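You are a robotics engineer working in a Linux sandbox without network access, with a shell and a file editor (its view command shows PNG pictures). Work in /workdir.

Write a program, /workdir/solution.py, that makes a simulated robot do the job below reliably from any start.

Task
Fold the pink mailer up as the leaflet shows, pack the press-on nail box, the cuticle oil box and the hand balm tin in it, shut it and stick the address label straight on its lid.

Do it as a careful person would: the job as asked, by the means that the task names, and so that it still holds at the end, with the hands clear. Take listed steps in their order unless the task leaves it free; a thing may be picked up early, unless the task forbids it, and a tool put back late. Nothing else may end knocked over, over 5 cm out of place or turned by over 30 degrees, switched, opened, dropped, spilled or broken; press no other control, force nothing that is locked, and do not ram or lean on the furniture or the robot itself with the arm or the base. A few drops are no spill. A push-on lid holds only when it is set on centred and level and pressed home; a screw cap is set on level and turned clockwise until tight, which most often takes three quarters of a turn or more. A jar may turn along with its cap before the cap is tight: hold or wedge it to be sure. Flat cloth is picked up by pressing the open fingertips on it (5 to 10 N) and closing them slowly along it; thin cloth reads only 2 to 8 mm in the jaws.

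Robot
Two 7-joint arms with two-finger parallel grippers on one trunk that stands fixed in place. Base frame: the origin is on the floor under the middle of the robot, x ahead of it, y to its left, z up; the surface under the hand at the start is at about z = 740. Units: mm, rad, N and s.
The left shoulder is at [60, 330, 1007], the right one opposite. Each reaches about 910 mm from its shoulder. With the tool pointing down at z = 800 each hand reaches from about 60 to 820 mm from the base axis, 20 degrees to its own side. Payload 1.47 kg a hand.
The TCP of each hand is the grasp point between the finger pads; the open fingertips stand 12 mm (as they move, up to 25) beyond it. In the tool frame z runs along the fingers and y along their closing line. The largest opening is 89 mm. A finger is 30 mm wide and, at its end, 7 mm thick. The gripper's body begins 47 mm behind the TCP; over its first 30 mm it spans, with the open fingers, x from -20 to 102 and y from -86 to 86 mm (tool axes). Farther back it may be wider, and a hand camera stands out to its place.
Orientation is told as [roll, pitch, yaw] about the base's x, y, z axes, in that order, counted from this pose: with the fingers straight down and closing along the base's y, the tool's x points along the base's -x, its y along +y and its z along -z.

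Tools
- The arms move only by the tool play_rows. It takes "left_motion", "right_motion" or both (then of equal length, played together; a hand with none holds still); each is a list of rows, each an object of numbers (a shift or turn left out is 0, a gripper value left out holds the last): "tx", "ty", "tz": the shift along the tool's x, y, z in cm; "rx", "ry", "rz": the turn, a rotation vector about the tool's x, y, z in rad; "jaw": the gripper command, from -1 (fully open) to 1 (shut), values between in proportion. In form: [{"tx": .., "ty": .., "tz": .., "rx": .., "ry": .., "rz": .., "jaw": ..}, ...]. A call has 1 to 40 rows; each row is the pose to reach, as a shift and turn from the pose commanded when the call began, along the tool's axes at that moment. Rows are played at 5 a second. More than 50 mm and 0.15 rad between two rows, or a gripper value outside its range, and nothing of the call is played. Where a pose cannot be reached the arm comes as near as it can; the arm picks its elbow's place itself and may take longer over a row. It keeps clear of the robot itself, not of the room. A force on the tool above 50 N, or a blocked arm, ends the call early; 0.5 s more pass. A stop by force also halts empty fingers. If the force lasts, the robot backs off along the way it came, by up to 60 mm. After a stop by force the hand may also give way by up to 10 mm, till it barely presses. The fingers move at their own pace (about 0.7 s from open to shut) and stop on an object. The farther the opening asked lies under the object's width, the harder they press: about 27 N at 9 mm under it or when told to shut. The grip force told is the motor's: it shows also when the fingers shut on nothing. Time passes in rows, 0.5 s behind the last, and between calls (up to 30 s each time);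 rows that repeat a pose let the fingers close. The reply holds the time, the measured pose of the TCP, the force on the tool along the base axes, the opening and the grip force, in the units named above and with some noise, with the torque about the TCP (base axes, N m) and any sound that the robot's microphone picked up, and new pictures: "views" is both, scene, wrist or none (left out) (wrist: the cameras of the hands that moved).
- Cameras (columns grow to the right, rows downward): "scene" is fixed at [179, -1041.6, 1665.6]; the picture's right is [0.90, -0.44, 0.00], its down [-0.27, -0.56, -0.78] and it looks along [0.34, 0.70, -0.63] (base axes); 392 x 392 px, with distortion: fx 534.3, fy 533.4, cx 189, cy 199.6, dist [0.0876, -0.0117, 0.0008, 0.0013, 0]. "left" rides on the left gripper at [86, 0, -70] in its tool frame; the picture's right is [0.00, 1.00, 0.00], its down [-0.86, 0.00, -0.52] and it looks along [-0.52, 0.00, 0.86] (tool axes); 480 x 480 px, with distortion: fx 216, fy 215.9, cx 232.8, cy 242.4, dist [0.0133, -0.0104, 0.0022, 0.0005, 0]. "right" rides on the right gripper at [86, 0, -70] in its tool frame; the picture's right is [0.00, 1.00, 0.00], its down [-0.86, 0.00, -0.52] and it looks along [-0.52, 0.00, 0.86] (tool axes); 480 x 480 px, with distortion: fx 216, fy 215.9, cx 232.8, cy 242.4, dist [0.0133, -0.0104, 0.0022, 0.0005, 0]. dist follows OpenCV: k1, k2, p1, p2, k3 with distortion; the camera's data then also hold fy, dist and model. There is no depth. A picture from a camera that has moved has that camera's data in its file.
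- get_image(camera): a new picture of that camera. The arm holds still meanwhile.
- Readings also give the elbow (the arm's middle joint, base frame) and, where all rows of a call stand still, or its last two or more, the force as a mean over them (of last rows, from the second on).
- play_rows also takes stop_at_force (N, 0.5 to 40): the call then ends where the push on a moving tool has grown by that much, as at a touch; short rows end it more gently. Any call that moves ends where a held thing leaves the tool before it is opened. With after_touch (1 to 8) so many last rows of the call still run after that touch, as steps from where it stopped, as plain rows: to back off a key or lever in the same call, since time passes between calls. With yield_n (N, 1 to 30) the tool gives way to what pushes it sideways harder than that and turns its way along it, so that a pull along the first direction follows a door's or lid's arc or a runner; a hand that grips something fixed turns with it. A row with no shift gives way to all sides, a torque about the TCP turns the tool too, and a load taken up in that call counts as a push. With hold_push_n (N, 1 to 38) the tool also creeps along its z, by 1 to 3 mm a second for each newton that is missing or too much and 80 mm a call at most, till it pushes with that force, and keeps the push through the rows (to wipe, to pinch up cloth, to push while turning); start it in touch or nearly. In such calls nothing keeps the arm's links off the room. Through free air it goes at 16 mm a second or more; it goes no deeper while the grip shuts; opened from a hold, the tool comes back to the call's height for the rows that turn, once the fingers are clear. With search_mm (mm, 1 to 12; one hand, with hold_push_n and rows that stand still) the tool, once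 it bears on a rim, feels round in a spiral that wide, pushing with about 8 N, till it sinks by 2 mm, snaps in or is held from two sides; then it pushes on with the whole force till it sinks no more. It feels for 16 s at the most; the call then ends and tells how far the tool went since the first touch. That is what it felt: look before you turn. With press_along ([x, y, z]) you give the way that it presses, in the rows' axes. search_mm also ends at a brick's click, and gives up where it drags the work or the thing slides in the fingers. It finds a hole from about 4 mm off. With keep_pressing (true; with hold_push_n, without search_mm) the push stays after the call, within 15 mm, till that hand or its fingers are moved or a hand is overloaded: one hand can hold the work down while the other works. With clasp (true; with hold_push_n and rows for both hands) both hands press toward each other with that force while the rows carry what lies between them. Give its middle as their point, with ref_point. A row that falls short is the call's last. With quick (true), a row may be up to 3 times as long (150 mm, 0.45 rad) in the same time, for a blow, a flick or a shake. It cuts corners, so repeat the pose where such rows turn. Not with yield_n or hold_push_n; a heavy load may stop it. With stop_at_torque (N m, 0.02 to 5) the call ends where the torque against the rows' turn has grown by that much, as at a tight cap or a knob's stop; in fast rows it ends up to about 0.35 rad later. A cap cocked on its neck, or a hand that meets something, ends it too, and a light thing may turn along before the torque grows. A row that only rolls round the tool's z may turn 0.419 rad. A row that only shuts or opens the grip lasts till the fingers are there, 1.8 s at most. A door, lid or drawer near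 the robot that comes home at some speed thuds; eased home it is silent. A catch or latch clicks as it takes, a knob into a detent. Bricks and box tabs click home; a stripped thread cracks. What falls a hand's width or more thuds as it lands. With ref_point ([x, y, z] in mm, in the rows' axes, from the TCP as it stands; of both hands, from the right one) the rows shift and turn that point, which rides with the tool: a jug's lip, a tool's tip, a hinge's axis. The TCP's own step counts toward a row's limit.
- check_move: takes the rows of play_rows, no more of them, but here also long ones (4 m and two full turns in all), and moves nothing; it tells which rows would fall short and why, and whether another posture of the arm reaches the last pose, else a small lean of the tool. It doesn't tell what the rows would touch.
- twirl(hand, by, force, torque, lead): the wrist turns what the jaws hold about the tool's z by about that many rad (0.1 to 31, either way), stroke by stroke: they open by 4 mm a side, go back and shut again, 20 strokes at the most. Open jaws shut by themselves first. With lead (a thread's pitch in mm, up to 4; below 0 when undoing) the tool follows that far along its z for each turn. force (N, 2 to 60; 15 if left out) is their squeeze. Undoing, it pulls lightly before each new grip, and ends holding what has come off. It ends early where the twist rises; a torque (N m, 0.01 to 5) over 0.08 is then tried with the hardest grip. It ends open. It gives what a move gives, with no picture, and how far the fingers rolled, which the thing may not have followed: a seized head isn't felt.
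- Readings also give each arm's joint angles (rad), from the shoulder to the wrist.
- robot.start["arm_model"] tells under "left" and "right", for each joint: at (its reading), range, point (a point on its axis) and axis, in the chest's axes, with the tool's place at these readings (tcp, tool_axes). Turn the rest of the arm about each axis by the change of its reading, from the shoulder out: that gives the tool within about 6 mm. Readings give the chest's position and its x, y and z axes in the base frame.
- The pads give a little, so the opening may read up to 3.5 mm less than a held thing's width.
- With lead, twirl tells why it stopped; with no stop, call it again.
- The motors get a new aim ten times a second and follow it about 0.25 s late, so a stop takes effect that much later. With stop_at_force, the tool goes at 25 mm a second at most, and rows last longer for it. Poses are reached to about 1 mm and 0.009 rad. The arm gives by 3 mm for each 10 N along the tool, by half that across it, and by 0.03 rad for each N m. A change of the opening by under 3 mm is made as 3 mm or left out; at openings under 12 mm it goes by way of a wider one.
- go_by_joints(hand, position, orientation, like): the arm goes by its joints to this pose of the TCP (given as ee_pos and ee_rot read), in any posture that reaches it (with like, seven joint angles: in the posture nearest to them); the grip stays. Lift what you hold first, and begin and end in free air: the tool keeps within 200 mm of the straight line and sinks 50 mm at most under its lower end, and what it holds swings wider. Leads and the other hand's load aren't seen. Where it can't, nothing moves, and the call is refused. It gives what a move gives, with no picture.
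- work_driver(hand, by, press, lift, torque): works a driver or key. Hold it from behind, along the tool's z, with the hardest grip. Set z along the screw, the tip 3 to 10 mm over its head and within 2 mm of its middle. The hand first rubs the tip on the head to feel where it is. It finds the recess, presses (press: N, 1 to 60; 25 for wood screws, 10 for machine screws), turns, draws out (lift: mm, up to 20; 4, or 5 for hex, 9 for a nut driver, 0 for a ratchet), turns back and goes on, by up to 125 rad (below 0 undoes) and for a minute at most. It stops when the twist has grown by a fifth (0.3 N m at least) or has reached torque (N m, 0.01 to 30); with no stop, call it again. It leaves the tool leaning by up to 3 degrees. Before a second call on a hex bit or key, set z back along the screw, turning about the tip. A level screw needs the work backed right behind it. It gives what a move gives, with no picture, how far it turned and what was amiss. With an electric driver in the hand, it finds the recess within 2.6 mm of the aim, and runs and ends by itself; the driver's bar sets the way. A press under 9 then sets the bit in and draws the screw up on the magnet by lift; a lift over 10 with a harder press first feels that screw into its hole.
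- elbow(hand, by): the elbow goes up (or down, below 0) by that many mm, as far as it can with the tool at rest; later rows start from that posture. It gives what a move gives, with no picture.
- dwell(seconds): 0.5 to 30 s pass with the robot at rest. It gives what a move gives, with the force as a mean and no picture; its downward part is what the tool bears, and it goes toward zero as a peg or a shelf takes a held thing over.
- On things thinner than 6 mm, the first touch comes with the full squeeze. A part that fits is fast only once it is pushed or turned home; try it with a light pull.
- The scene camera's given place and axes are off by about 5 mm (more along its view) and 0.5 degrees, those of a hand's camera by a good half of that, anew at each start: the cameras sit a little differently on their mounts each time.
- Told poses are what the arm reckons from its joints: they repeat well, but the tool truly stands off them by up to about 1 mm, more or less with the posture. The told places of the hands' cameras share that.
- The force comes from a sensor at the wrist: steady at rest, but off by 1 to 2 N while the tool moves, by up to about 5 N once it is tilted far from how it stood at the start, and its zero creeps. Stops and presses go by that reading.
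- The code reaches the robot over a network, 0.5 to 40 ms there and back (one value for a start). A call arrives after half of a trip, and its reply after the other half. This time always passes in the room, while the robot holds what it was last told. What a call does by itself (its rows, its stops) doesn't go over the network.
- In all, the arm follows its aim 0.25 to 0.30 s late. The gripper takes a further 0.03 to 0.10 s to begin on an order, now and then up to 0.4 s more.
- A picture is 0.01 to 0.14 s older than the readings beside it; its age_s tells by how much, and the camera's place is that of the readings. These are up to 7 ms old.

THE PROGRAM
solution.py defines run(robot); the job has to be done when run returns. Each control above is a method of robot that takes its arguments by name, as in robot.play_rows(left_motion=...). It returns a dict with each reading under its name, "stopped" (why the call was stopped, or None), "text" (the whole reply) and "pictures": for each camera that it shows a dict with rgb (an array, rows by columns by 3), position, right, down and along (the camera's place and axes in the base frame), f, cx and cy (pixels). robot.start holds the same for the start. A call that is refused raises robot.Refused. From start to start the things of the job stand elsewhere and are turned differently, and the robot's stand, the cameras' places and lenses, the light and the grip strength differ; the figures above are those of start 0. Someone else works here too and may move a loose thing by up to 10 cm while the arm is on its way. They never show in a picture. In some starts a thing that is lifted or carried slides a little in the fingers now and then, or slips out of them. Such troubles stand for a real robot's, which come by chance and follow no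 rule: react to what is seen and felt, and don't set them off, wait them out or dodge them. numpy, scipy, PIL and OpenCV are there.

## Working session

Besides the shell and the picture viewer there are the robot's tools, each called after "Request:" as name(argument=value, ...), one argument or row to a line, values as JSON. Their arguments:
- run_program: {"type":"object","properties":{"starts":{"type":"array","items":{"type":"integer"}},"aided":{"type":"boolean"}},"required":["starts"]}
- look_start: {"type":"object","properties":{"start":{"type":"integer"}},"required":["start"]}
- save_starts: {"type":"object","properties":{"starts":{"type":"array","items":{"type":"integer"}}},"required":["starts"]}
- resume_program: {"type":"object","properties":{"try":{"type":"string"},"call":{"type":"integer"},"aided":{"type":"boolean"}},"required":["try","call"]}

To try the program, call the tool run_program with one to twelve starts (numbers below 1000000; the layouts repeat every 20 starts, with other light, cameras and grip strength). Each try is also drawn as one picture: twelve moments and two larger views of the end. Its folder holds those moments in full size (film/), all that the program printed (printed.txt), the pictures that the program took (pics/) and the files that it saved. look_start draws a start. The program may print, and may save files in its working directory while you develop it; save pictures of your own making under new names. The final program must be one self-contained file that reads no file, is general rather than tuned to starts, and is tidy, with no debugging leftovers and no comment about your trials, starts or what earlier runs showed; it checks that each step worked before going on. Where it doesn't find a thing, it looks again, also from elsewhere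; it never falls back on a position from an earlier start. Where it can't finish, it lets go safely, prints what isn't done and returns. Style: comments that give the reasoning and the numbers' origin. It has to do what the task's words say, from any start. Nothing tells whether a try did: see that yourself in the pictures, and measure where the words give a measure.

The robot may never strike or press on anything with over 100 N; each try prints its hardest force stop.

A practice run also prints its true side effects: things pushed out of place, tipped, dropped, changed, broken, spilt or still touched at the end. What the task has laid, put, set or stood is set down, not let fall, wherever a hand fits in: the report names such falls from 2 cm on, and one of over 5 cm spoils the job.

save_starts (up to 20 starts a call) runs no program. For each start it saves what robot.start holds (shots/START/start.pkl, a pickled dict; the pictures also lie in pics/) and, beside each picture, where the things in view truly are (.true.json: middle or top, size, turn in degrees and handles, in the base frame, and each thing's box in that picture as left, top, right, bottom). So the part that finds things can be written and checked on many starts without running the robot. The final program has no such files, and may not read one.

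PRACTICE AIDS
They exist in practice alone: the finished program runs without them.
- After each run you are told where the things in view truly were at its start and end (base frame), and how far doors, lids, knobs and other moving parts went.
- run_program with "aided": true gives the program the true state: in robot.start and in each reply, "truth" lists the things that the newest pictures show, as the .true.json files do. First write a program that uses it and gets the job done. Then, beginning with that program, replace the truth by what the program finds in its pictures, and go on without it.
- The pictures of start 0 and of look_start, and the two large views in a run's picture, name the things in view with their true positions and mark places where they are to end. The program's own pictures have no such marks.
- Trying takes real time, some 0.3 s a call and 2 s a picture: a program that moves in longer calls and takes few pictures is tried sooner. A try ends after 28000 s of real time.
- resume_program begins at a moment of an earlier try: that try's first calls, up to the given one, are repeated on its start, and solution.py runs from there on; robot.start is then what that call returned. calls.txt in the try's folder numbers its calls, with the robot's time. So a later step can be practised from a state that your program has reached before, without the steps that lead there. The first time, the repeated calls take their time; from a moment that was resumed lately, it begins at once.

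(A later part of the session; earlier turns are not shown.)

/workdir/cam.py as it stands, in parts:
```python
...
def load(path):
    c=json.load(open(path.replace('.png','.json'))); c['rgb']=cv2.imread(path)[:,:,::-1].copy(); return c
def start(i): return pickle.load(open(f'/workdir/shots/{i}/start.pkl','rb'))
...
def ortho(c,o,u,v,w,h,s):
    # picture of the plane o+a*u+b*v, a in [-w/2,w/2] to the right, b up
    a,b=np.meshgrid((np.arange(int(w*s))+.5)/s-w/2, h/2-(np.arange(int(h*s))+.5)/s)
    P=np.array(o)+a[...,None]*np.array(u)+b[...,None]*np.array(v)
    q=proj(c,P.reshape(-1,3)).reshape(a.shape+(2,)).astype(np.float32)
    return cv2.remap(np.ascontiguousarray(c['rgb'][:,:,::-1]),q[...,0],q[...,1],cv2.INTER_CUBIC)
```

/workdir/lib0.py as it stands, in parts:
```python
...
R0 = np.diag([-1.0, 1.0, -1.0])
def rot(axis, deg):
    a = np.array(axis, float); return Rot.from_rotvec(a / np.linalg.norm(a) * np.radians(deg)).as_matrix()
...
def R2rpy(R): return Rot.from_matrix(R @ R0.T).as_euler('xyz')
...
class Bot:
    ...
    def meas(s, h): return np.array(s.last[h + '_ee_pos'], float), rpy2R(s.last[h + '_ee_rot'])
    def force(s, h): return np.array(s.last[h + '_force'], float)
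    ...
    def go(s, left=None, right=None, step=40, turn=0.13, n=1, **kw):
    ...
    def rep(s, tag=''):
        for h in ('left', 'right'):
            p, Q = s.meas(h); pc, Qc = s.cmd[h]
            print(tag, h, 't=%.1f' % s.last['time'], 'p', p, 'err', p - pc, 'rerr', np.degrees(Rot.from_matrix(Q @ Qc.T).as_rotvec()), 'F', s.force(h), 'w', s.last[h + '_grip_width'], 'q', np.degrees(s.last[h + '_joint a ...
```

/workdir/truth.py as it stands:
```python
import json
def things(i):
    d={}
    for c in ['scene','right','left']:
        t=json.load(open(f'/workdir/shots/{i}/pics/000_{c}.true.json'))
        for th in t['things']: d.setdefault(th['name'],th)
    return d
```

```bash
cd /workdir; ls -R runs/002_start0; cut -c1-260 runs/002_start0/printed.txt | sed -n 16,70p; cat runs/002_start0/calls.txt
```

```text
runs/002_start0:
calls.txt
film
film.png
pics
printed.txt
solution.py

runs/002_start0/film:
00_0s.png
01_5s.png
02_5s.png
03_10s.png
04_10s.png
05_16s.png
06_16s.png
07_21s.png
08_21s.png
09_24s.png
10_24s.png
11_24s.png

runs/002_start0/pics:
000_left.json
000_left.png
000_right.json
000_right.png
000_scene.json
000_scene.png
002_right.json
002_right.png
004_right.json
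004_right.png
005_right.json
005_right.png
006_right.json
006_right.png
008_right.json
008_right.png
009_right.json
009_right.png
010_right.json
010_right.png
012_right.json
012_right.png
013_right.json
013_right.png
016_right.json
016_right.png
017_right.json
017_right.png
017_scene.json
017_scene.png
{'name': 'pink mailer left inner wall', 'centre': [488.0, 72.0, 741.0], 'handles': [[482.0, 93.0, 741.0]], 'moves': 'turns', 'axis': [0.96, 0.28, 0.0], 'pivot': [496.0, 44.0, 741.0], 'now': 0.0, 'shut_open': [90.0, 0.0]}
{'name': 'pink mailer left wall top', 'centre': [497.0, 41.0, 741.0], 'moves': 'turns', 'axis': [0.96, 0.28, 0.0], 'pivot': [498.0, 38.0, 741.0], 'now': 0.0, 'shut_open': [90.0, 0.0]}
 left t=2.4 p [ 400.2  450.1 1049.7] err [ 0.2  0.1 -0.3] rerr [-0.2  0.  -0.1] F [ 0.1 -0.3  0.1] w 88.8 q [  45.  -39.  -47.  124.  -28.   85. -173.] None
 right t=2.4 p [ 536.9 -245.9  987.1] err [ 0.1 -0.2 -0.1] rerr [0. 0. 0.] F [ 0.3 -0.3 -0.1] w 88.8 q [ -69.   25.   91.  110.  -26.   72. -150.] None
 left t=5.0 p [ 399.5  450.2 1049.7] err [-0.5  0.2 -0.3] rerr [0. 0. 0.] F [-0.2  0.1  0.1] w 88.8 q [  45.  -39.  -47.  124.  -28.   85. -173.] None
 right t=5.0 p [ 809.9 -190.4 1026.7] err [-122.1  -24.4  -18.9] rerr [0.1 8.8 0. ] F [ 0.5 -0.2  0.2] w 88.8 q [   4.   64.   49.   20.  -50.   83. -161.] None
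 left t=6.0 p [ 399.5  450.1 1049.6] err [-0.5  0.1 -0.4] rerr [0. 0. 0.] F [-0.2  0.1  0.1] w 88.8 q [  45.  -39.  -47.  124.  -28.   85. -173.] None
 right t=6.0 p [ 807.8 -176.9 1026. ] err [-124.2 -220.9  -19.6] rerr [0.2 8.6 0.1] F [ 0.2 -0.1 -0.2] w 88.8 q [   5.   63.   46.   20.  -48.   83. -160.] None
 left t=8.3 p [ 399.6  450.1 1049.6] err [-0.4  0.1 -0.4] rerr [0. 0. 0.] F [ 0.2 -0.2 -0.1] w 88.8 q [  45.  -39.  -47.  124.  -28.   85. -173.] None
 right t=8.3 p [ 727.8 -176.8  923.3] err [-139.2 -220.8   -9.8] rerr [ 0.1  8.6 -0.1] F [0.2 0.1 0. ] w 88.8 q [ -25.   43.   54.   86.  -50.   53. -138.] None
 left t=10.0 p [ 399.5  450.1 1049.6] err [-0.5  0.1 -0.4] rerr [0. 0. 0.] F [ 0.1  0.  -0.2] w 88.8 q [  45.  -39.  -47.  124.  -28.   85. -173.] None
 right t=10.0 p [ 727.  -385.9  923.2] err [-140.  -219.9   -9.9] rerr [0.3 8.5 0.1] F [-0.4 -0.2  0.1] w 88.8 q [ -49.   41.   56.   92.  -44.   47. -160.] None
time: 10.0
left_ee_pos: [399.5, 450.1, 1049.6]
left_ee_rot: [0.0, 0.0, 0.0]
left_force: [0.1, 0.0, -0.2]
left_ft_torque: [0.0, 0.01, 0.0]
left_grip_width: 88.8
left_finger_force: 0.0
left_joint angles: [0.777, -0.682, -0.822, 2.171, -0.482, 1.485, -3.016]
left_elbow: [-25.1, 466.9, 1257.2]
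right_ee_pos: [727.0, -385.9, 923.2]
right_ee_rot: [0.005, -0.358, 0.0]
right_force: [-0.4, -0.2, 0.1]
right_ft_torque: [0.06, -0.05, 0.03]
right_grip_width: 88.8
right_finger_force: 0.0
right_joint angles: [-0.848, 0.723, 0.983, 1.607, -0.766, 0.822, -2.793]
right_elbow: [235.0, -463.1, 1207.9]
right joints allow a turn about the tool's z of: [6.283, -0.349]
chest position: [-0.2, 0.3, 1007.1]
chest axes: [[1.0, 0.0, 0.0001], [0.0, 1.0, -0.0001], [-0.0001, 0.0001, 1.0]]
 left t=12.2 p [ 399.6  450.  1049.6] err [-0.4  0.  -0.4] rerr [0. 0. 0.] F [-0.2  0.   0.2] w 88.8 q [  45.  -39.  -47.  124.  -28.   85. -173.] None
 right t=12.2 p [ 425.8 -331.1  985.7] err [-134.2 -221.1   35.7] rerr [ 0.1  7.9 -0. ] F [-0.1 -0.2  0.5] w 88.8 q [-108.   33.  120.  126.  -26.   82. -156.] None
 left t=13.5 p [ 399.5  450.1 1049.6] err [-0.5  0.1 -0.4] rerr [0. 0. 0.] F [-0.1  0.1  0.2] w 88.8 q [  45.  -39.  -47.  124.  -28.   85. -173.] None
 right t=13.5 p [ 494.9 -330.8  904.5] err [-145.1 -220.8   24.5] rerr [ 0.1  8.5 -0. ] F [ 0.  -0.3  0. ] w 88.8 q [ -78.   27.   85.  120.  -28.   69. -158.] None
 left t=15.6 p [ 399.6  450.  1049.7] err [-0.4  0.  -0.3] rerr [0. 0. 0.] F [ 0.   0.  -0.2] w 88.8 q [  45.  -39.  -47.  124.  -28.   85. -173.] None
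 right t=15.6 p [ 613.7 -291.9  886.8] err [-146.3 -221.9    6.8] rerr [ 0.1  8.4 -0. ] F [ 0.3 -0.1  0. ] w 88.8 q [ -41.   44.   61.   91.  -36.   78. -153.] None
 left t=18.1 p [ 399.6  450.1 1049.8] err [-0.4  0.1 -0.2] rerr [0. 0. 0.] F [ 0.  -0.2  0. ] w 88.8 q [  45.  -39.  -47.  124.  -28.   85. -173.] None
 right t=18.1 p [ 456.2 -460.6  910.4] err [-143.8 -220.6   30.4] rerr [ 0.2  8.6 -0. ] F [ 0.3 -0.1 -0.1] w 88.8 q [-101.   37.   95.  123.  -38.   76. -167.] None
 left t=19.8 p [ 399.7  450.1 1049.7] err [-0.3  0.1 -0.3] rerr [0. 0. 0.] F [0.  0.1 0. ] w 88.8 q [  45.  -39.  -47.  124.  -28.   85. -173.] None
 right t=19.8 p [ 423.6 -656.9  964.9] err [-136.4 -220.9   34.9] rerr [0.3 8.2 0.1] F [ 0.3 -0.1  0.2] w 88.8 q [-100.   76.  111.   99.  -71.  116. -175.] None
 left t=21.3 p [ 399.8  450.  1049.8] err [-0.2  0.  -0.2] rerr [0. 0. 0.] F [ 0.2  0.  -0.1] w 88.8 q [  45.  -39.  -47.  124.  -28.   85. -173.] None
 right t=21.3 p [ 265.  -656.7  988.5] err [-135.  -220.7   58.5] rerr [-0.1  8.2  0.1] F [ 0.  -0.3  0.1] w 88.8 q [-118.   93.  129.  118.  -71.  134. -175.] None
 left t=23.2 p [ 399.9  450.2 1049.7] err [-0.1  0.2 -0.3] rerr [0. 0. 0.] F [ 0.3 -0.2 -0.3] w 88.8 q [  45.  -39.  -47.  124.  -28.   85. -173.] None
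 right t=23.2 p [ 267.9 -656.4  965. ] err [-152.1 -220.4  105. ] rerr [ 0.2 38.6 -0.2] F [ 0.4 -0.3  0.1] w 88.8 q [-112.  118.  143.  127.  -84.  141. -175.] None
 left t=24.0 p [ 399.8  450.2 1049.7] err [-0.2  0.2 -0.3] rerr [0. 0. 0.] F [ 0.2  0.  -0.1] w 88.8 q [  45.  -39.  -47.  124.  -28.   85. -173.] None
 right t=24.0 p [ 268.  -656.3  964.9] err [-152.  -220.3  164.9] rerr [ 0.2 63.6 -0.1] F [ 0.4 -0.2  0.1] w 88.8 q [-112.  118.  143.  127.  -84.  141. -175.] None
1 2.4 s play_rows
2 5.0 s play_rows
3 6.0 s play_rows
4 8.3 s play_rows
5 10.0 s play_rows
6 12.2 s play_rows
7 13.5 s play_rows
8 15.6 s play_rows
9 18.1 s play_rows
10 19.8 s play_rows
11 21.3 s play_rows
12 23.2 s play_rows
13 24.0 s play_rows
```

View /workdir/runs/002_start0/film.png

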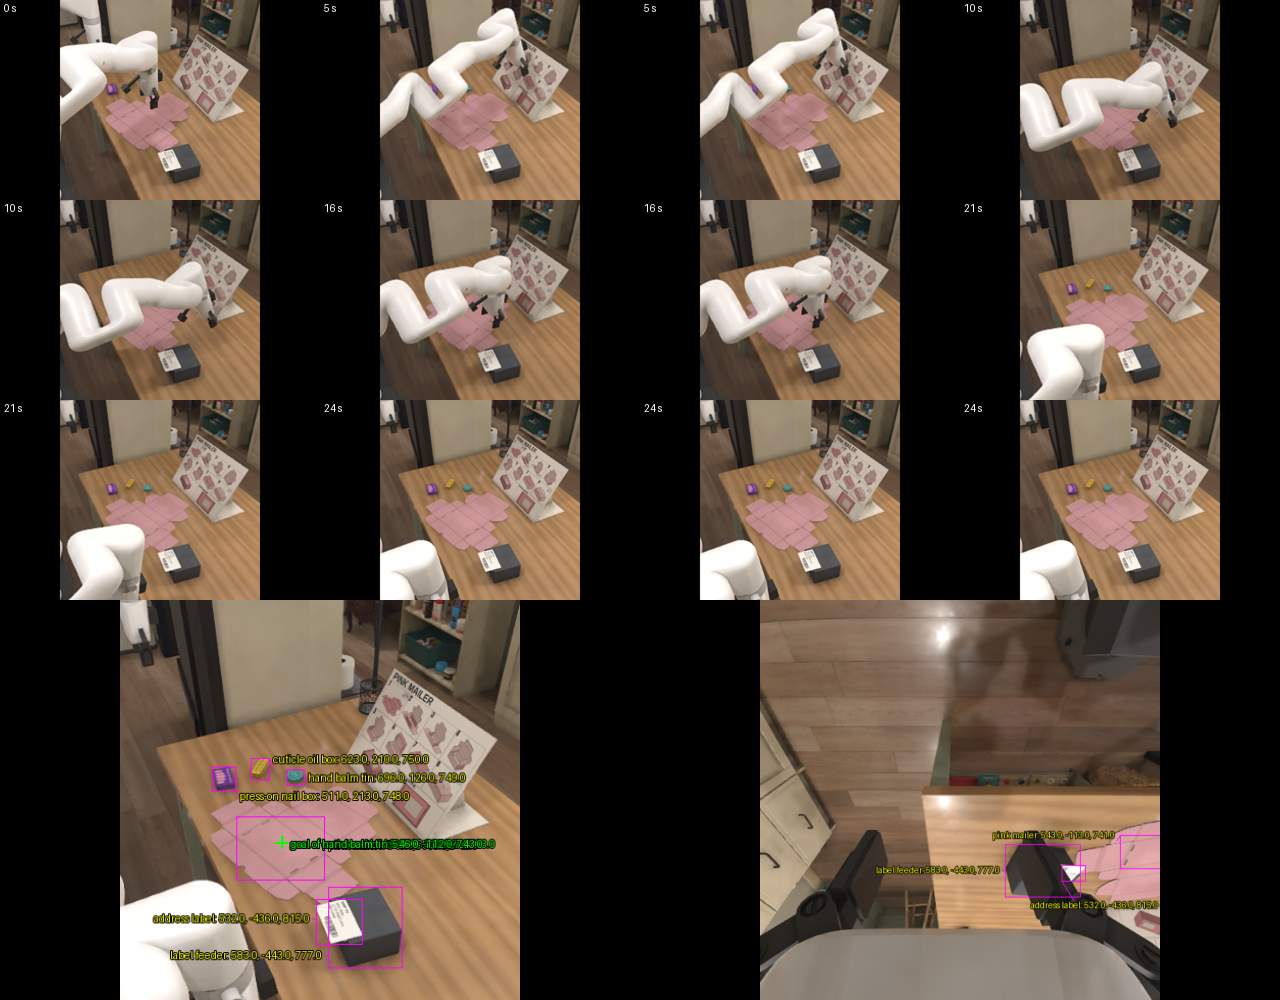

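```bash
cd /workdir; python3 - <<'E'
from cam import *
out=[]
up=np.array([0.5,0,0.866]); o=np.array([866,-61,740.])+up*148
for n in ['002','004','005','006']:
    c=load(f'runs/002_start0/pics/{n}_right.png')
    out.append(ortho(c,o,[0,-1,0],up,440,310,2))
cv2.imwrite('v/a.png',np.vstack([np.hstack(out[:2]),np.hstack(out[2:])]))
E
```

```text
(no output)
```

View /workdir/v/a.png

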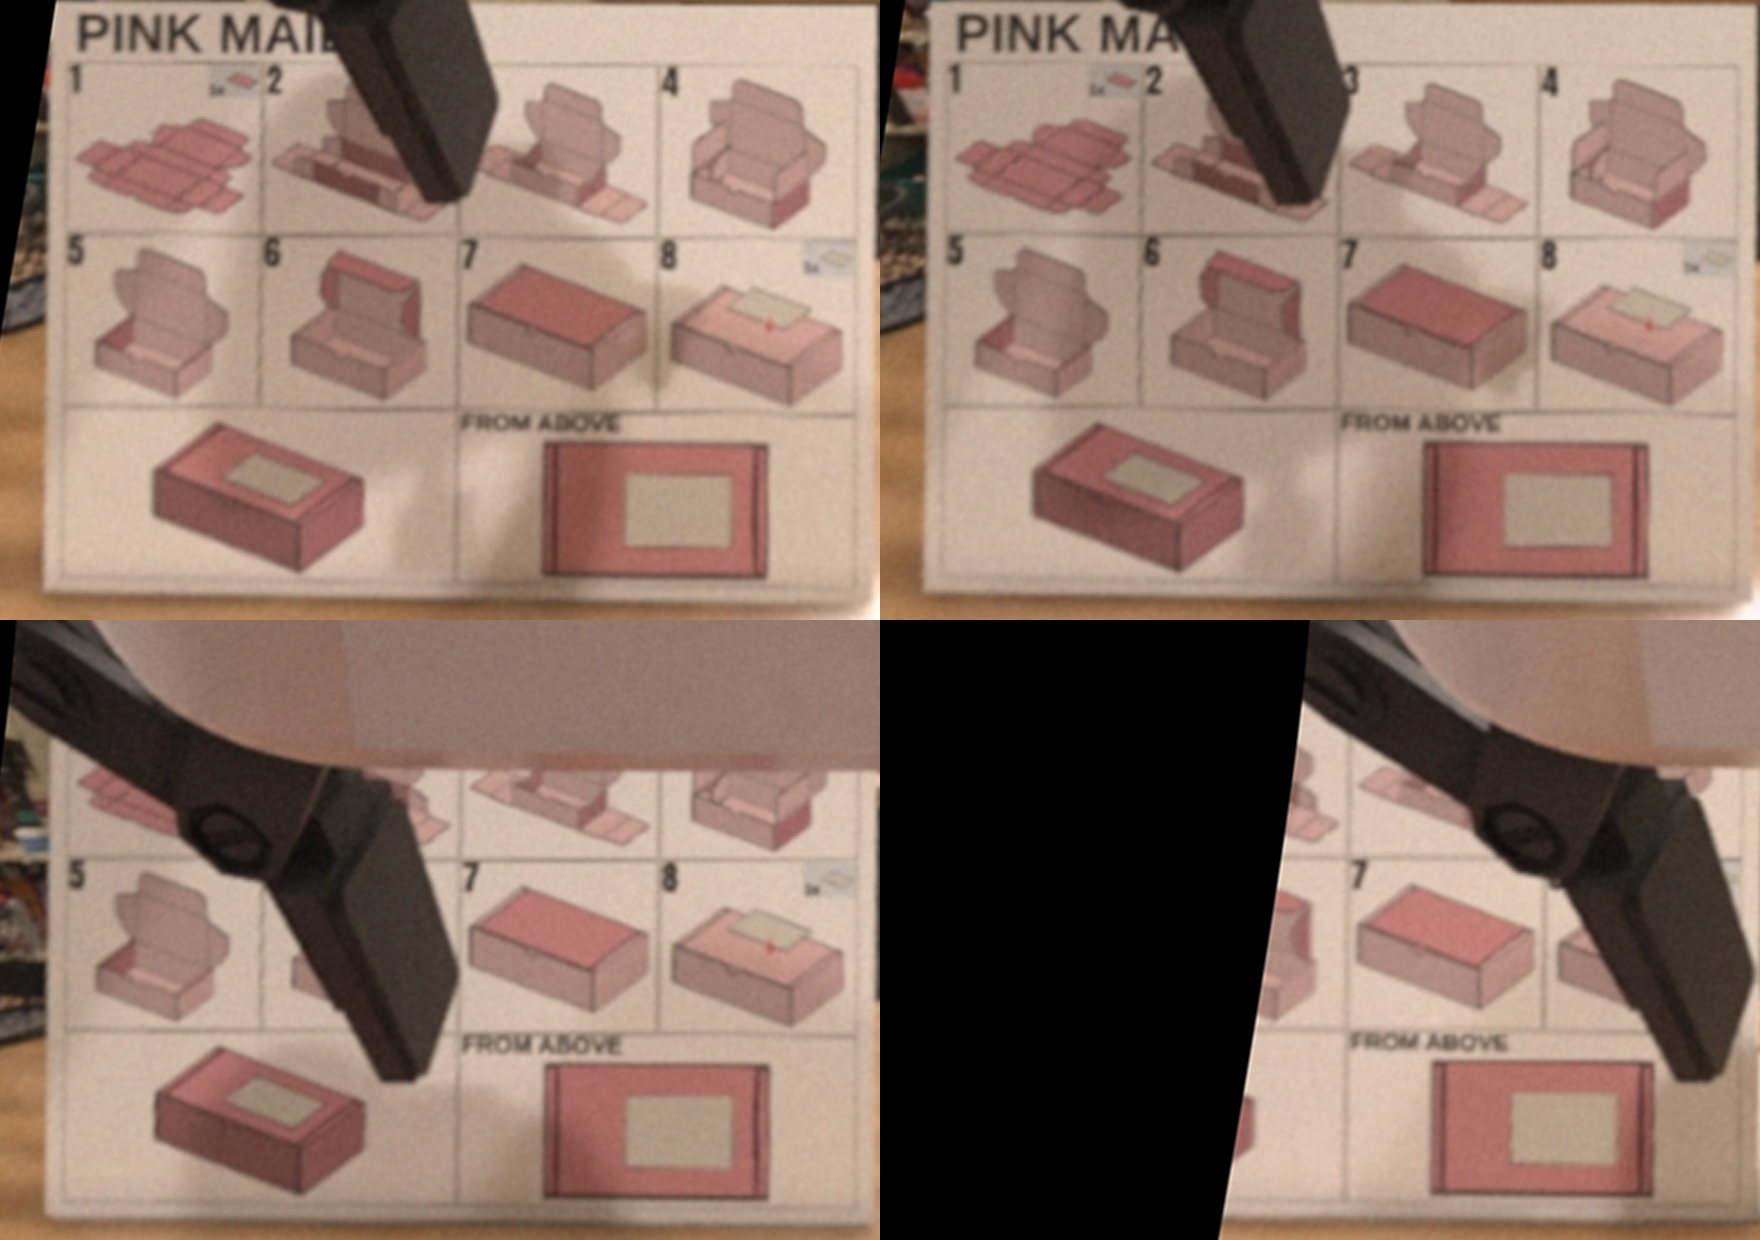

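```bash
cd /workdir; pip list 2>/dev/null | head -40; which gcc g++ cc; python3 - <<'E'
from cam import *
out=[]
for i in range(20):
    s=start(i); c=s['pictures']['scene']
    out.append(ortho(c,[880,0,740],[0,-1,0],[1,0,0],1400,1300,0.28))
    cv2.putText(out[-1],str(i),(5,20),0,0.7,(255,255,255),2)
cv2.imwrite('v/a.png',np.vstack([np.hstack(out[i*5:i*5+5]) for i in range(4)]))
E
```

```text
which: no gcc in (/usr/local/sbin:/usr/local/bin:/usr/sbin:/usr/bin:/sbin:/bin)
which: no g++ in (/usr/local/sbin:/usr/local/bin:/usr/sbin:/usr/bin:/sbin:/bin)
which: no cc in (/usr/local/sbin:/usr/local/bin:/usr/sbin:/usr/bin:/sbin:/bin)
```

View /workdir/v/a.png

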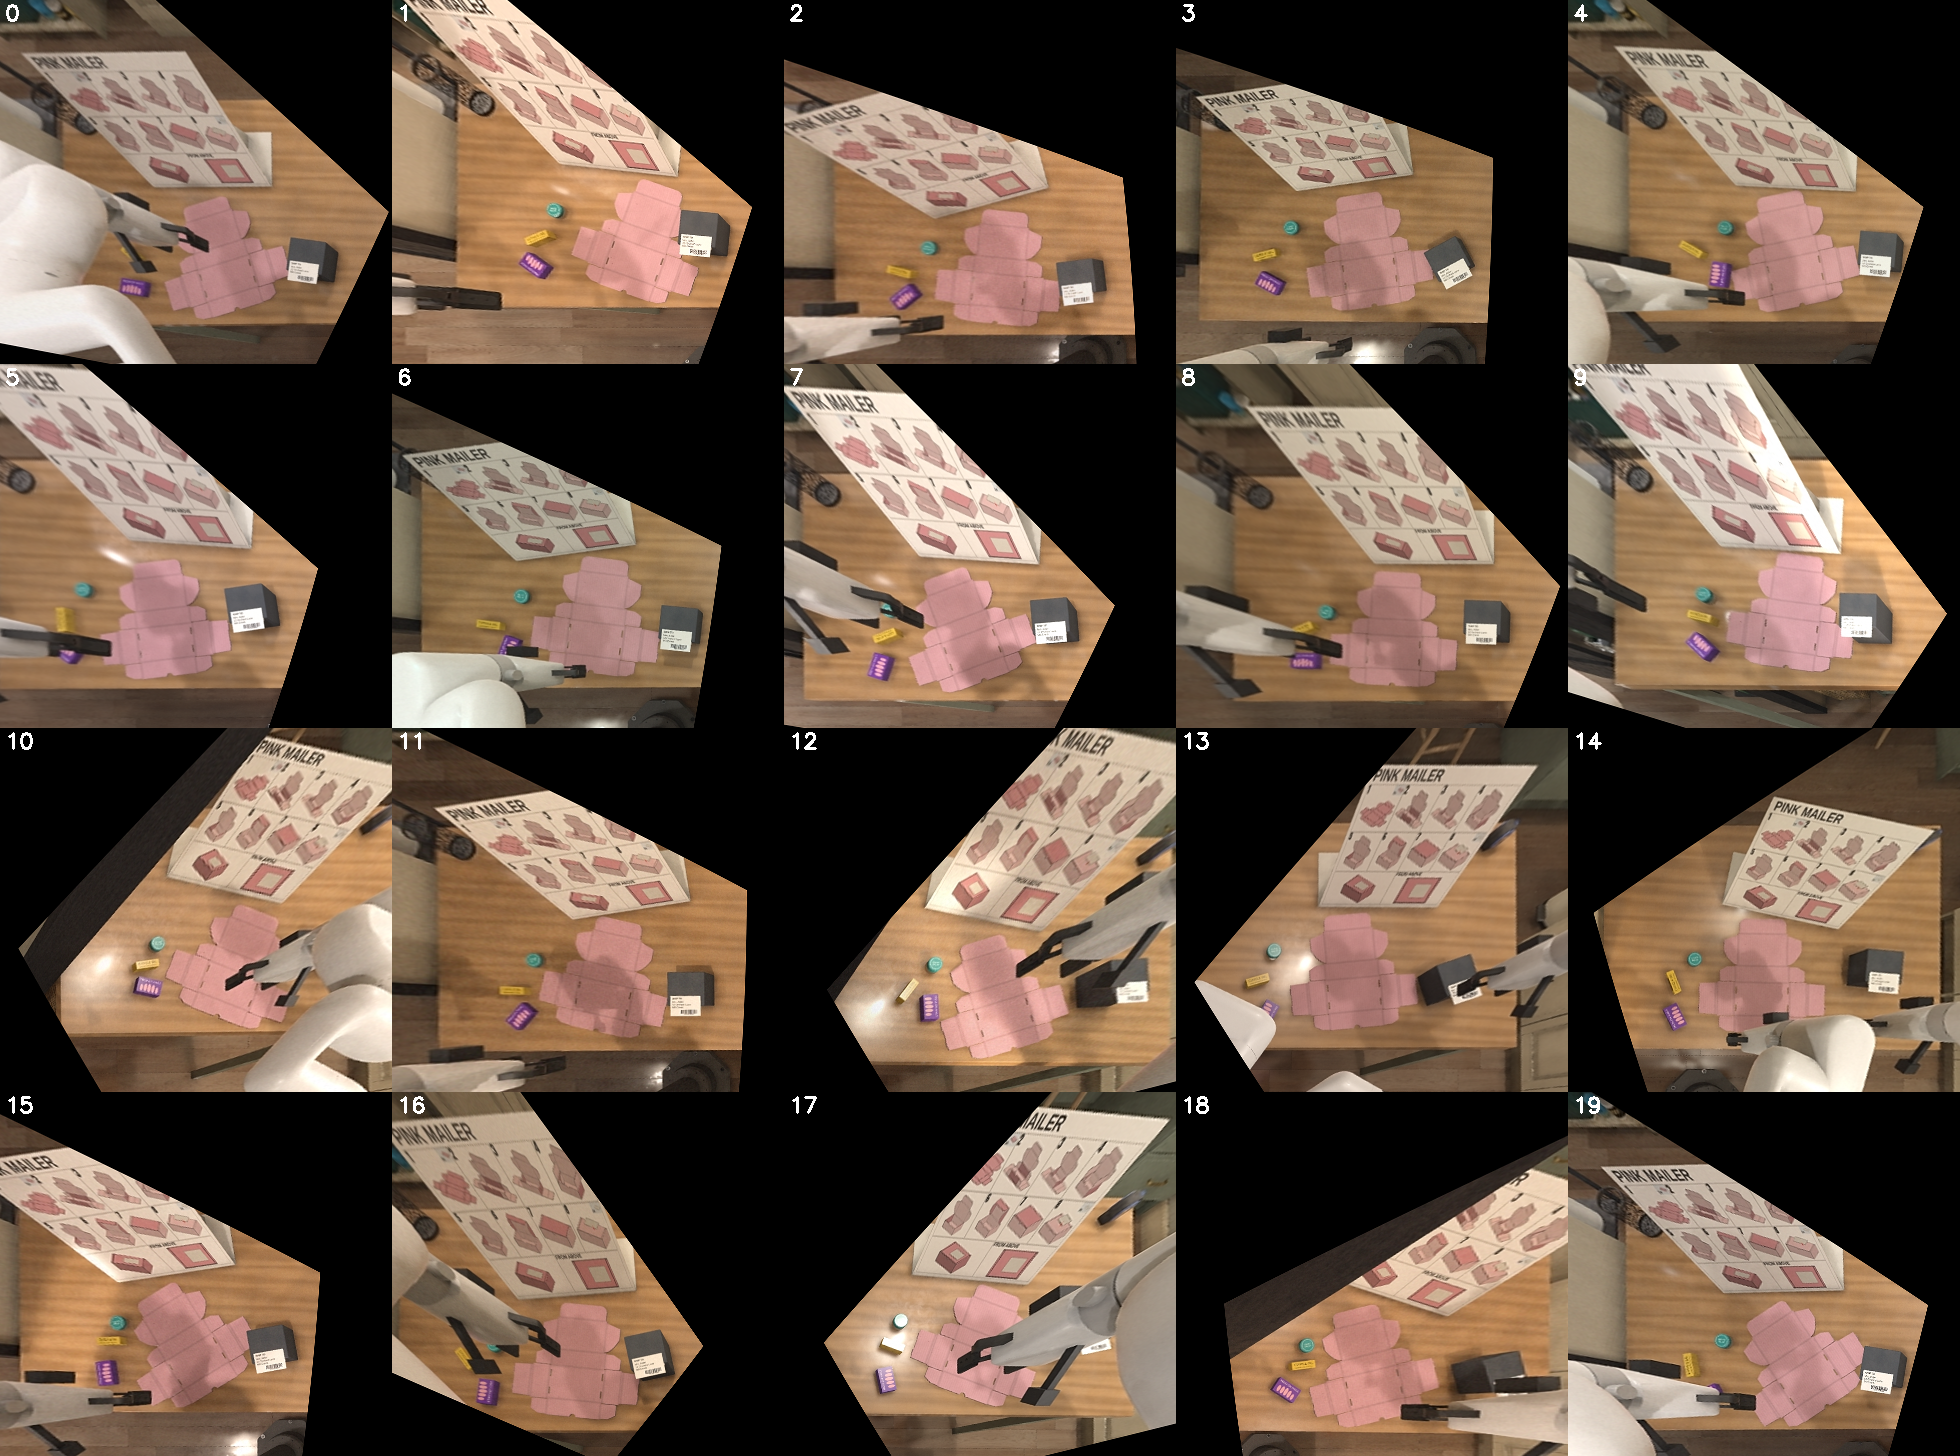

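```bash
cd /workdir; cat > kin.py <<'E'
class Arm:
    def __init__(s, start, h):
        m = start['arm_model'][h]
        C = np.array(start['chest axes'], float); c = np.array(start['chest position'], float)
        s.q0 = np.array(m['at']); s.lim = np.array(m['range'])
        s.pt = np.array(m['point']) @ C + c
        s.ax = np.array(m['axis']) @ C; s.ax /= np.linalg.norm(s.ax, axis=1)[:, None]
        s.tcp = np.array(m['tcp']) @ C + c
        s.R = Rot.from_matrix((np.array(m['tool_axes']) @ C).T).as_matrix()
        s.Kx = np.array([[[0, -a[2], a[1]], [a[2], 0, -a[0]], [-a[1], a[0], 0]] for a in s.ax]); s.K2 = s.Kx @ s.Kx
    def fk(s, q):
        d = q - s.q0
        E = np.eye(3) + np.sin(d)[:, None, None] * s.Kx + (1 - np.cos(d))[:, None, None] * s.K2
        R = np.eye(3); t = np.zeros(3); P = np.zeros((7, 3)); A = np.zeros((7, 3))
        for i in range(7):
            P[i] = R @ s.pt[i] + t; A[i] = R @ s.ax[i]
            R = R @ E[i]; t = P[i] - R @ s.pt[i]
        return R @ s.tcp + t, R @ s.R, P, A
    def ik(s, p, Q, q, margin=0.05, it=60):
        q = np.array(q, float); lo, hi = s.lim[:, 0] + margin, s.lim[:, 1] - margin
        for k in range(it):
            p1, Q1, P, A = s.fk(q)
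            e = np.r_[(p - p1) / 300, cv2.Rodrigues(Q @ Q1.T)[0].ravel()]
            if np.abs(e).max() < 3e-4: return q, True
            J = np.vstack([np.cross(A, p1 - P).T / 300, A.T])
            free = np.ones(7)
            for _ in range(3):
                Jf = J * free
                dq = Jf.T @ np.linalg.solve(Jf @ Jf.T + 2e-3 * np.eye(6), e)
                out = ((q + dq < lo) & (dq < 0) & (q < lo + 1e-3)) | ((q + dq > hi) & (dq > 0) & (q > hi - 1e-3))
                if not out.any(): break
                free[out] = 0
            q = np.clip(q + dq * min(1, 0.3 / (np.abs(dq).max() + 1e-9)), lo, hi)
        return q, False
E
cat > dev.py <<'E'
exec(open('/workdir/lib0.py').read()); exec(open('/workdir/kin.py').read())
from cam import *
from truth import things
X,Y,Z=np.eye(3)
E
python3 - <<'E'
exec(open('dev.py').read())
s=start(0); A={h:Arm(s,h) for h in ('left','right')}
p,Q,P,Ax=A['right'].fk(np.array([-0.848, 0.723, 0.983, 1.607, -0.766, 0.822, -2.793])); print(p,R2rpy(Q)*57.3); print(P)
p,Q,P,Ax=A['right'].fk(np.zeros(7)); print(p,Q); print(P); print(Ax)
p,Q,P,Ax=A['left'].fk(np.zeros(7)); print(p,Q); print(P); print(Ax)
# poses for viewing the right gripper with the left camera
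for h,p,Q in [('left',[500,150,950],rot(X,-60)@rot(Z,-90)@R0),('left',[500,150,950],rot(X,-60)@rot(Z,90)@R0),('left',[500,150,950],rot(X,-90)@rot(Z,90)@R0),('left',[500,150,950],rot(X,-90)@rot(Z,-90)@R0)]:
    q,ok=A[h].ik(np.array(p,float),Q,A[h].q0); print(ok,np.degrees(q),Q)
for a in range(-180,181,30):
    print(a,[ (lambda r:(r[1],np.degrees(r[0]).round(0)))(A[h].ik(np.array([520,0,780.]),rot(Z,a)@R0,A[h].q0+np.array([0,0,0,0,0,0,np.radians(a)])*(1 if h=='left' else -1))) for h in A])
E
```

```text
[ 727.5 -384.7  923.9] [  0.4 -20.6   0.1]
[[  59.8 -329.8 1007.1]
 [  59.8 -329.8 1007.1]
 [ 188.  -475.2 1226.8]
 [ 235.2 -462.8 1207.5]
 [ 574.  -412.7 1129.7]
 [ 574.  -412.7 1129.7]
 [ 674.9 -385.9 1064.1]]
[ -41.3 -329.7 1889.5] [[-1. -0. -0.]
 [ 0. -1.  0.]
 [-0.  0.  1.]]
[[  59.8 -329.8 1007.1]
 [  59.8 -329.8 1007.1]
 [  59.8 -329.8 1300.1]
 [ 112.3 -329.9 1300.1]
 [  34.8 -329.8 1642.6]
 [  34.8 -329.8 1642.6]
 [ -41.3 -329.8 1739.7]]
[[ 0.  0.  1.]
 [ 0.  1.  0.]
 [ 0.  0.  1.]
 [ 0.  1. -0.]
 [ 0.  0.  1.]
 [ 0.  1. -0.]
 [-0.  0.  1.]]
[ -41.   330.3 1889.5] [[-1. -0. -0.]
 [ 0. -1.  0.]
 [-0.  0.  1.]]
[[  60.   330.2 1007.1]
 [  60.   330.2 1007.1]
 [  60.   330.2 1300.1]
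 [ 112.4  330.2 1300.1]
 [  35.   330.2 1642.7]
 [  35.   330.2 1642.7]
 [ -41.   330.3 1739.7]]
[[ 0.  0. -1.]
 [ 0.  1.  0.]
 [-0. -0. -1.]
 [ 0.  1.  0.]
 [-0. -0. -1.]
 [ 0.  1.  0.]
 [ 0. -0. -1.]]
False [ 109.4 -113.1  -75.1  144.8  -93.6   62.9 -172.1] [[-0.   1.   0. ]
 [ 0.5  0.  -0.9]
 [-0.9 -0.  -0.5]]
True [  36.8    6.9  -39.6  127.7   69.2   74.5 -130.9] [[-0.  -1.   0. ]
 [-0.5  0.  -0.9]
 [ 0.9 -0.  -0.5]]
True [  25.    26.2  -37.8  126.    90.1  108.4 -148.5] [[-0. -1.  0.]
 [-0.  0. -1.]
 [ 1. -0. -0.]]
True [ 134.6  -65.4 -131.3  100.  -130.2  -63.9 -137.6] [[-0.  1.  0.]
 [ 0.  0. -1.]
 [-1. -0. -0.]]
-180 [(True, array([  49.,   74.,  -47.,   43., -134.,  -76., -162.])), (True, array([ -8.,  47.,  51., 102., -45.,  54.,  63.]))]
-150 [(True, array([  49.,   74.,  -49.,   43., -132.,  -77., -133.])), (True, array([ -8.,  47.,  51., 102., -45.,  54.,  33.]))]
-120 [(False, array([   5.,   21.,   24.,  123.,  -92.,    2., -172.])), (True, array([ -8.,  47.,  51., 102., -45.,  54.,   3.]))]
-90 [(False, array([ -30.,   69.,   80.,  107.,  -79.,   73., -172.])), (True, array([ -8.,  47.,  51., 102., -45.,  54., -27.]))]
-60 [(True, array([ -13.,   53.,   60.,  101.,  -54.,   59., -172.])), (True, array([ -8.,  47.,  51., 102., -45.,  54., -57.]))]
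-30 [(True, array([  28.,   33.,    9.,  105.,   -7.,   43., -170.])), (True, array([ -8.,  47.,  51., 102., -45.,  54., -87.]))]
0 [(True, array([  52.,   34.,  -18.,  105.,   14.,   44., -154.])), (True, array([  -8.,   47.,   51.,  102.,  -45.,   54., -117.]))]
30 [(True, array([  52.,   34.,  -18.,  105.,   14.,   44., -124.])), (True, array([  -8.,   47.,   51.,  102.,  -45.,   54., -147.]))]
60 [(True, array([ 52.,  34., -18., 105.,  14.,  44., -94.])), (True, array([ -13.,   53.,   60.,  101.,  -54.,   59., -172.]))]
90 [(True, array([ 52.,  34., -18., 105.,  14.,  44., -64.])), (False, array([ -33.,   75.,   83.,  105.,  -82.,   78., -172.]))]
120 [(True, array([ 52.,  34., -18., 105.,  14.,  44., -34.])), (False, array([ -43.,   30.,   76.,  123.,  -94.,   24., -172.]))]
150 [(True, array([ 52.,  34., -18., 105.,  14.,  44.,  -4.])), (True, array([  49.,   74.,  -50.,   43., -131.,  -77., -133.]))]
180 [(True, array([ 52.,  34., -18., 105.,  14.,  44.,  26.])), (False, array([  -9.,  110.,  107.,  123.,  -90.,  138., -172.]))]
```

```bash
cd /workdir; cat > m_survey.py <<'E'
X,Y,Z=np.eye(3)
def run(robot):
    b = Bot(robot)
    QL=rot(X,-90)@rot(Z,90)@R0
    b.go(left=([500,250,1000],rot(Z,90)@R0),right=([500,-150,1030],R0,89)); b.rep()
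    b.go(left=([500,100,900],QL,89)); b.rep()
    def shot():
        robot.get_image(camera='left')
        print('POSE',json.dumps({k:b.last[k] for k in ('right_ee_pos','right_ee_rot','right_grip_width')}))
    b.go(right=([500,-60,960],R0,89)); shot()
    b.go(right=([500,-60,960],rot(Z,-90)@R0,89)); b.rep(); shot()
    b.go(right=([500,-60,960],rot(Z,-90)@R0,0),n=6); shot()
    b.go(right=([500,-60,960],rot(Z,-180)@R0,0)); b.rep(); shot()
    b.go(right=([500,-60,960],rot(Z,-270)@R0,0)); b.rep(); shot()
    b.go(right=([500,60,985],rot(Z,-270)@R0,0)); b.rep(); shot()
    for w in (30,60,89):
        b.go(right=([500,60,985],None,w),n=6); shot()
    b.go(right=([500,-60,985],None,0)); 
    b.go(right=([500,-60,985],rot(Z,-180)@R0,0)); 
    b.go(right=([500,60,985],None,0)); b.rep(); shot()
    b.go(right=([500,-60,985],None,0)); 
    b.go(left=([400,400,1000],rot(Z,90)@R0))
    # touch the bare table
    b.go(right=([720,-330,900],rot(Z,-90)@R0,0))
    for w in (0,15,30,45,60,75,89):
        b.go(right=([720,-330,775],None,w),n=6)
        r=b.go(right=([720,-330,740],None),step=2,stop_at_force=2)
        print('TOUCH',w,b.meas('right')[0],b.force('right'),b.last['right_grip_width'],r['stopped'])
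    print(r['text'])
    r=b.go(right=([720,-330,800],None,0),n=6); b.rep()
    r=b.go(right=([1000,-330,1000],None,0),n=6); b.rep(); print(r['text']); print(r.keys())
E
cat lib0.py m_survey.py > solution.py
```

```text
(no output)
```

Request:
run_program(
  starts=[0],
)

```text
start 0: the program ran to its end; ended at 74 s after 43 calls; force stops 0; side effects: none; picture: runs/003_start0/film.png
truly, at the start (base frame, mm): pink mailer middle [543.0, -113.0, 741.0], turned -74.0 degrees; press-on nail box middle [511.0, 213.0, 748.0], turned -100.0 degrees; pink mailer inside top [546.0, -112.0, 743.0], turned -74.0 degrees; cuticle oil box middle [623.0, 210.0, 750.0], turned 48.0 degrees; hand balm tin middle [696.0, 126.0, 749.0], turned -86.0 degrees; address label middle [532.0, -436.0, 815.0], turned -99.0 degrees; pink mailer right outer wall middle [579.0, -236.0, 741.0], turned to -0.0 degrees (shut 90.0, open 0.0); pink mailer right front ear middle [493.0, -254.0, 741.0], turned to -0.0 degrees (shut 90.0, open 0.0); pink mailer right wall top middle [588.0, -267.0, 741.0], turned to 0.0 degrees (shut 90.0, open 0.0); pink mailer right inner wall middle [597.0, -298.0, 741.0], turned to 0.0 degrees (shut 90.0, open 0.0); pink mailer right back ear middle [660.0, -205.0, 741.0], turned to 0.0 degrees (shut 90.0, open 0.0); pink mailer front wall middle [458.0, -138.0, 741.0], turned to 0.0 degrees (shut 90.0, open 0.0); label feeder middle [583.0, -443.0, 777.0], turned -99.0 degrees; pink mailer back wall middle [628.0, -88.0, 741.0], turned to -0.0 degrees (shut 90.0, open 0.0); pink mailer left inner wall middle [488.0, 72.0, 741.0], turned to 0.0 degrees (shut 90.0, open 0.0); pink mailer left wall top middle [497.0, 41.0, 741.0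], turned to 0.0 degrees (shut 90.0, open 0.0)
truly, at the end (base frame, mm): pink mailer middle [543.0, -113.0, 741.0], turned -74.0 degrees; press-on nail box middle [511.0, 213.0, 748.0], turned -100.0 degrees; pink mailer inside top [546.0, -112.0, 743.0], turned -74.0 degrees; cuticle oil box middle [623.0, 210.0, 750.0], turned 48.0 degrees; address label middle [532.0, -436.0, 815.0], turned -99.0 degrees; pink mailer right lid wing middle [743.0, -168.0, 741.0], turned to 0.0 degrees (shut 90.0, open 0.0); pink mailer right back ear middle [660.0, -205.0, 741.0], turned to 0.0 degrees (shut 90.0, open 0.0); pink mailer right inner wall middle [597.0, -298.0, 741.0], turned to 0.0 degrees (shut 90.0, open 0.0); pink mailer right wall top middle [588.0, -267.0, 741.0], turned to 0.0 degrees (shut 90.0, open 0.0); label feeder middle [583.0, -443.0, 777.0], turned -99.0 degrees; pink mailer right outer wall middle [579.0, -236.0, 741.0], turned to -0.0 degrees (shut 90.0, open 0.0); pink mailer lid middle [711.0, -64.0, 741.0], turned to -0.0 degrees (shut 90.0, open 0.0); pink mailer back wall middle [628.0, -88.0, 741.0], turned to -0.0 degrees (shut 90.0, open 0.0); pink mailer tuck flap middle [791.0, -40.0, 741.0], turned to -0.0 degrees (shut 90.0, open 0.0); pink mailer right front ear middle [493.0, -254.0, 741.0], turned to -0.0 degrees (shut 90.0, open 0.0); mailer leaflet middle [964.0, -66.0, 873.0], turned -90.0 degrees
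truly, parts that move: pink mailer right outer wall turns from 90 (shut) to 0 (open) degrees: -0 at the start, -0 to -0 on the way, -0 at the end; pink mailer right front ear turns from 90 (shut) to 0 (open) degrees: -0 at the start, -0 to -0 on the way, -0 at the end; pink mailer right wall top turns from 90 (shut) to 0 (open) degrees: 0 at the start, 0 to 0 on the way, 0 at the end; pink mailer right inner wall turns from 90 (shut) to 0 (open) degrees: 0 at the start, 0 to 0 on the way, 0 at the end; pink mailer right back ear turns from 90 (shut) to 0 (open) degrees: 0 at the start, 0 to 0 on the way, 0 at the end; pink mailer front wall turns from 90 (shut) to 0 (open) degrees: 0 at the start, 0 to 0 on the way, 0 at the end; pink mailer back wall turns from 90 (shut) to 0 (open) degrees: -0 at the start, -0 to -0 on the way, -0 at the end; pink mailer left inner wall turns from 90 (shut) to 0 (open) degrees: 0 at the start, 0 to 0 on the way, 0 at the end
rce: [0.4, -0.1, 0.5]
right_ft_torque: [0.03, 0.02, 0.0]
right_grip_width: 88.8
right_finger_force: 0.0
right_joint angles: [-0.394, 1.026, 0.609, 1.272, -0.606, 1.026, -1.276]
right_elbow: [323.0, -407.0, 1121.9]
right joints allow a turn about the tool's z of: [4.887, -1.92]
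chest position: [-0.1, 0.2, 1007.1]
chest axes: [[1.0, 0.0, 0.0], [0.0, 1.0, 0.0], [0.0, 0.0, 1.0]]
stopped in row 14 (right hand): the force on the tool changed by as much as was asked; the commanded pose now lies on the row's line, as far along as the tool got
 left t=72.6 p [400.3 400.4 999.7] err [ 0.3  0.4 -0.3] rerr [ 0.  -0.2  0.1] F [ 0.4 -0.1  0.2] w 88.8 q [ 14. -28. -22. 136. -11.  70. -92.] None
 right t=72.6 p [ 719.8 -329.8  800.1] err [-0.2  0.2  0.1] rerr [ 0.  -0.1 -0. ] F [ 0.  -0.4 -0.1] w 0.0 q [-23.  54.  36.  73. -32.  63. -74.] None
 left t=74.2 p [400.2 400.6 999.7] err [ 0.2  0.6 -0.3] rerr [ 0.  -0.2  0.1] F [ 0.1 -0.2  0.2] w 88.8 q [ 14. -28. -22. 136. -11.  70. -92.] None
 right t=74.2 p [ 779.6 -329.6  844.3] err [-220.4    0.4 -155.7] rerr [-0.1 -0.2 -0.1] F [ 0.2 -0.3 -0.1] w 0.0 q [ -5.  75.  32.  21. -31.  87. -85.] None
time: 74.2
left_ee_pos: [400.2, 400.6, 999.7]
left_ee_rot: [-0.003, 0.0, 1.573]
left_force: [0.1, -0.2, 0.2]
left_ft_torque: [0.02, 0.0, 0.01]
left_grip_width: 88.8
left_finger_force: 0.2
left_joint angles: [0.253, -0.48, -0.387, 2.367, -0.187, 1.225, -1.6]
left_elbow: [-24.0, 372.0, 1289.0]
right_ee_pos: [779.6, -329.6, 844.3]
right_ee_rot: [0.001, 0.0, -1.569]
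right_force: [0.2, -0.3, -0.1]
right_ft_torque: [0.04, 0.03, 0.0]
right_grip_width: 0.0
right_finger_force: 22.1
right_joint angles: [-0.094, 1.306, 0.555, 0.367, -0.534, 1.518, -1.477]
right_elbow: [356.0, -330.0, 1041.1]
right hand out of reach, approached as far as the arm can: row 3 (row 3: the arm is stretched; short by 40.0 mm and 0.0 rad)
right joints allow a turn about the tool's z of: [4.712, -1.571]
chest position: [-0.1, 0.2, 1007.1]
chest axes: [[1.0, 0.0, 0.0], [0.0, 1.0, 0.0], [0.0, 0.0, 1.0]]
dict_keys(['stopped', 'text', 'time', 'left_ee_pos', 'left_ee_rot', 'left_force', 'left_ft_torque', 'left_grip_width', 'left_finger_force', 'left_joint angles', 'left_elbow', 'right_ee_pos', 'right_ee_rot', 'right_force', 'right_ft_torque', 'right_grip_width', 'right_finger_force', 'right_joint angles', 'right_elbow', 'right hand out of reach, approached as far as the arm can', "right joints allow a turn about the tool's z of", 'chest position', 'chest axes', 'pictures'])
```

```bash
cd /workdir; grep -E "TOUCH|POSE" runs/003_start0/printed.txt | cut -c1-150; ls runs/003_start0/pics/*left.png; python3 - <<'E'
exec(open('dev.py').read())
import glob
poses=[json.loads(l[5:]) for l in open('runs/003_start0/printed.txt') if l.startswith('POSE')]
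fs=sorted(glob.glob('runs/003_start0/pics/*_left.png'))[1:]
def grid(im,w,h,s,step):
    for a in range(-int(w/2)//step*step,int(w/2)+1,step):
        x=int((a+w/2)*s); cv2.line(im,(x,0),(x,im.shape[0]),(0,255,0) if a==0 else (255,200,0),1)
    for a in range(-int(h/2)//step*step,int(h/2)+1,step):
        y=int((h/2-a)*s); cv2.line(im,(0,y),(im.shape[1],y),(0,255,0) if a==0 else (255,200,0),1)
out=[];out2=[]
for k,(f,po) in enumerate(zip(fs,poses)):
    c=load(f); p=np.array(po['right_ee_pos'])
    if k<5:
        im=ortho(c,p+Z*40,-X,Z,240,200,2.4); g=im.copy(); grid(g,240,200,2.4,20); out.append(cv2.addWeighted(im,.75,g,.25,0))
    else:
        im=ortho(c,p+Z*10+Y*(15 if k<9 else 5),-X,Z,140,100,4.5); im=(255*(im/255.)**0.6).astype(np.uint8); g=im.copy(); grid(g,140,100,4.5,10); out2.append(cv2.addWeighted(im,.75,g,.25,0))
out.append(out[0]*0); out2.append(out2[0]*0)
cv2.imwrite('v/a.png',np.vstack([np.hstack(out[:3]),np.hstack(out[3:])]))
cv2.imwrite('v/b.png',np.vstack([np.hstack(out2[:3]),np.hstack(out2[3:])]))
E
```

```text
POSE {"right_ee_pos": [499.5, -60.6, 959.7], "right_ee_rot": [-0.002, 0.004, -0.003], "right_grip_width": 88.8}
POSE {"right_ee_pos": [499.5, -60.2, 960.4], "right_ee_rot": [0.0, 0.0, -1.571], "right_grip_width": 88.8}
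POSE {"right_ee_pos": [499.5, -60.1, 959.5], "right_ee_rot": [0.0, 0.0, -1.571], "right_grip_width": 0.0}
POSE {"right_ee_pos": [500.0, -60.4, 959.9], "right_ee_rot": [0.0, 0.0, -3.138], "right_grip_width": 0.0}
POSE {"right_ee_pos": [499.5, -60.6, 960.3], "right_ee_rot": [0.001, -0.004, 1.571], "right_grip_width": 0.0}
POSE {"right_ee_pos": [500.2, 59.8, 984.4], "right_ee_rot": [0.004, 0.0, 1.573], "right_grip_width": 0.0}
POSE {"right_ee_pos": [499.2, 59.8, 984.4], "right_ee_rot": [0.003, -0.002, 1.575], "right_grip_width": 30.1}
POSE {"right_ee_pos": [499.2, 59.8, 984.4], "right_ee_rot": [0.003, -0.002, 1.575], "right_grip_width": 60.0}
POSE {"right_ee_pos": [499.2, 59.9, 984.4], "right_ee_rot": [0.003, -0.002, 1.575], "right_grip_width": 88.8}
POSE {"right_ee_pos": [499.8, 59.0, 985.0], "right_ee_rot": [-0.003, -0.002, 3.142], "right_grip_width": 0.0}
TOUCH 0 [ 719.8 -330.   764.3] [ 0.  -0.2  0.3] 0.0 stopped in row 8 (right hand): the force on the tool changed by as much as was asked; the commande
TOUCH 15 [ 720.4 -329.9  765. ] [ 0.  -0.2  0.6] 14.7 stopped in row 7 (right hand): the force on the tool changed by as much as was asked; the comman
TOUCH 30 [ 719.7 -329.7  765. ] [ 0.1 -0.3  0.5] 30.1 stopped in row 7 (right hand): the force on the tool changed by as much as was asked; the comman
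TOUCH 45 [ 719.9 -330.   763.4] [ 0.1 -0.5  0.4] 44.8 stopped in row 8 (right hand): the force on the tool changed by as much as was asked; the comman
TOUCH 60 [ 720.2 -330.1  760.9] [-0.1 -0.4  0.6] 60.0 stopped in row 9 (right hand): the force on the tool changed by as much as was asked; the comman
TOUCH 75 [ 720.1 -330.   757.5] [ 0.  -0.4  0.5] 74.9 stopped in row 11 (right hand): the force on the tool changed by as much as was asked; the comma
TOUCH 89 [ 720.3 -330.3  752.3] [ 0.4 -0.1  0.5] 88.8 stopped in row 14 (right hand): the force on the tool changed by as much as was asked; the comma
runs/003_start0/pics/000_left.png
runs/003_start0/pics/005_left.png
runs/003_start0/pics/007_left.png
runs/003_start0/pics/010_left.png
runs/003_start0/pics/012_left.png
runs/003_start0/pics/015_left.png
runs/003_start0/pics/017_left.png
runs/003_start0/pics/019_left.png
runs/003_start0/pics/022_left.png
runs/003_start0/pics/024_left.png
runs/003_start0/pics/029_left.png
```

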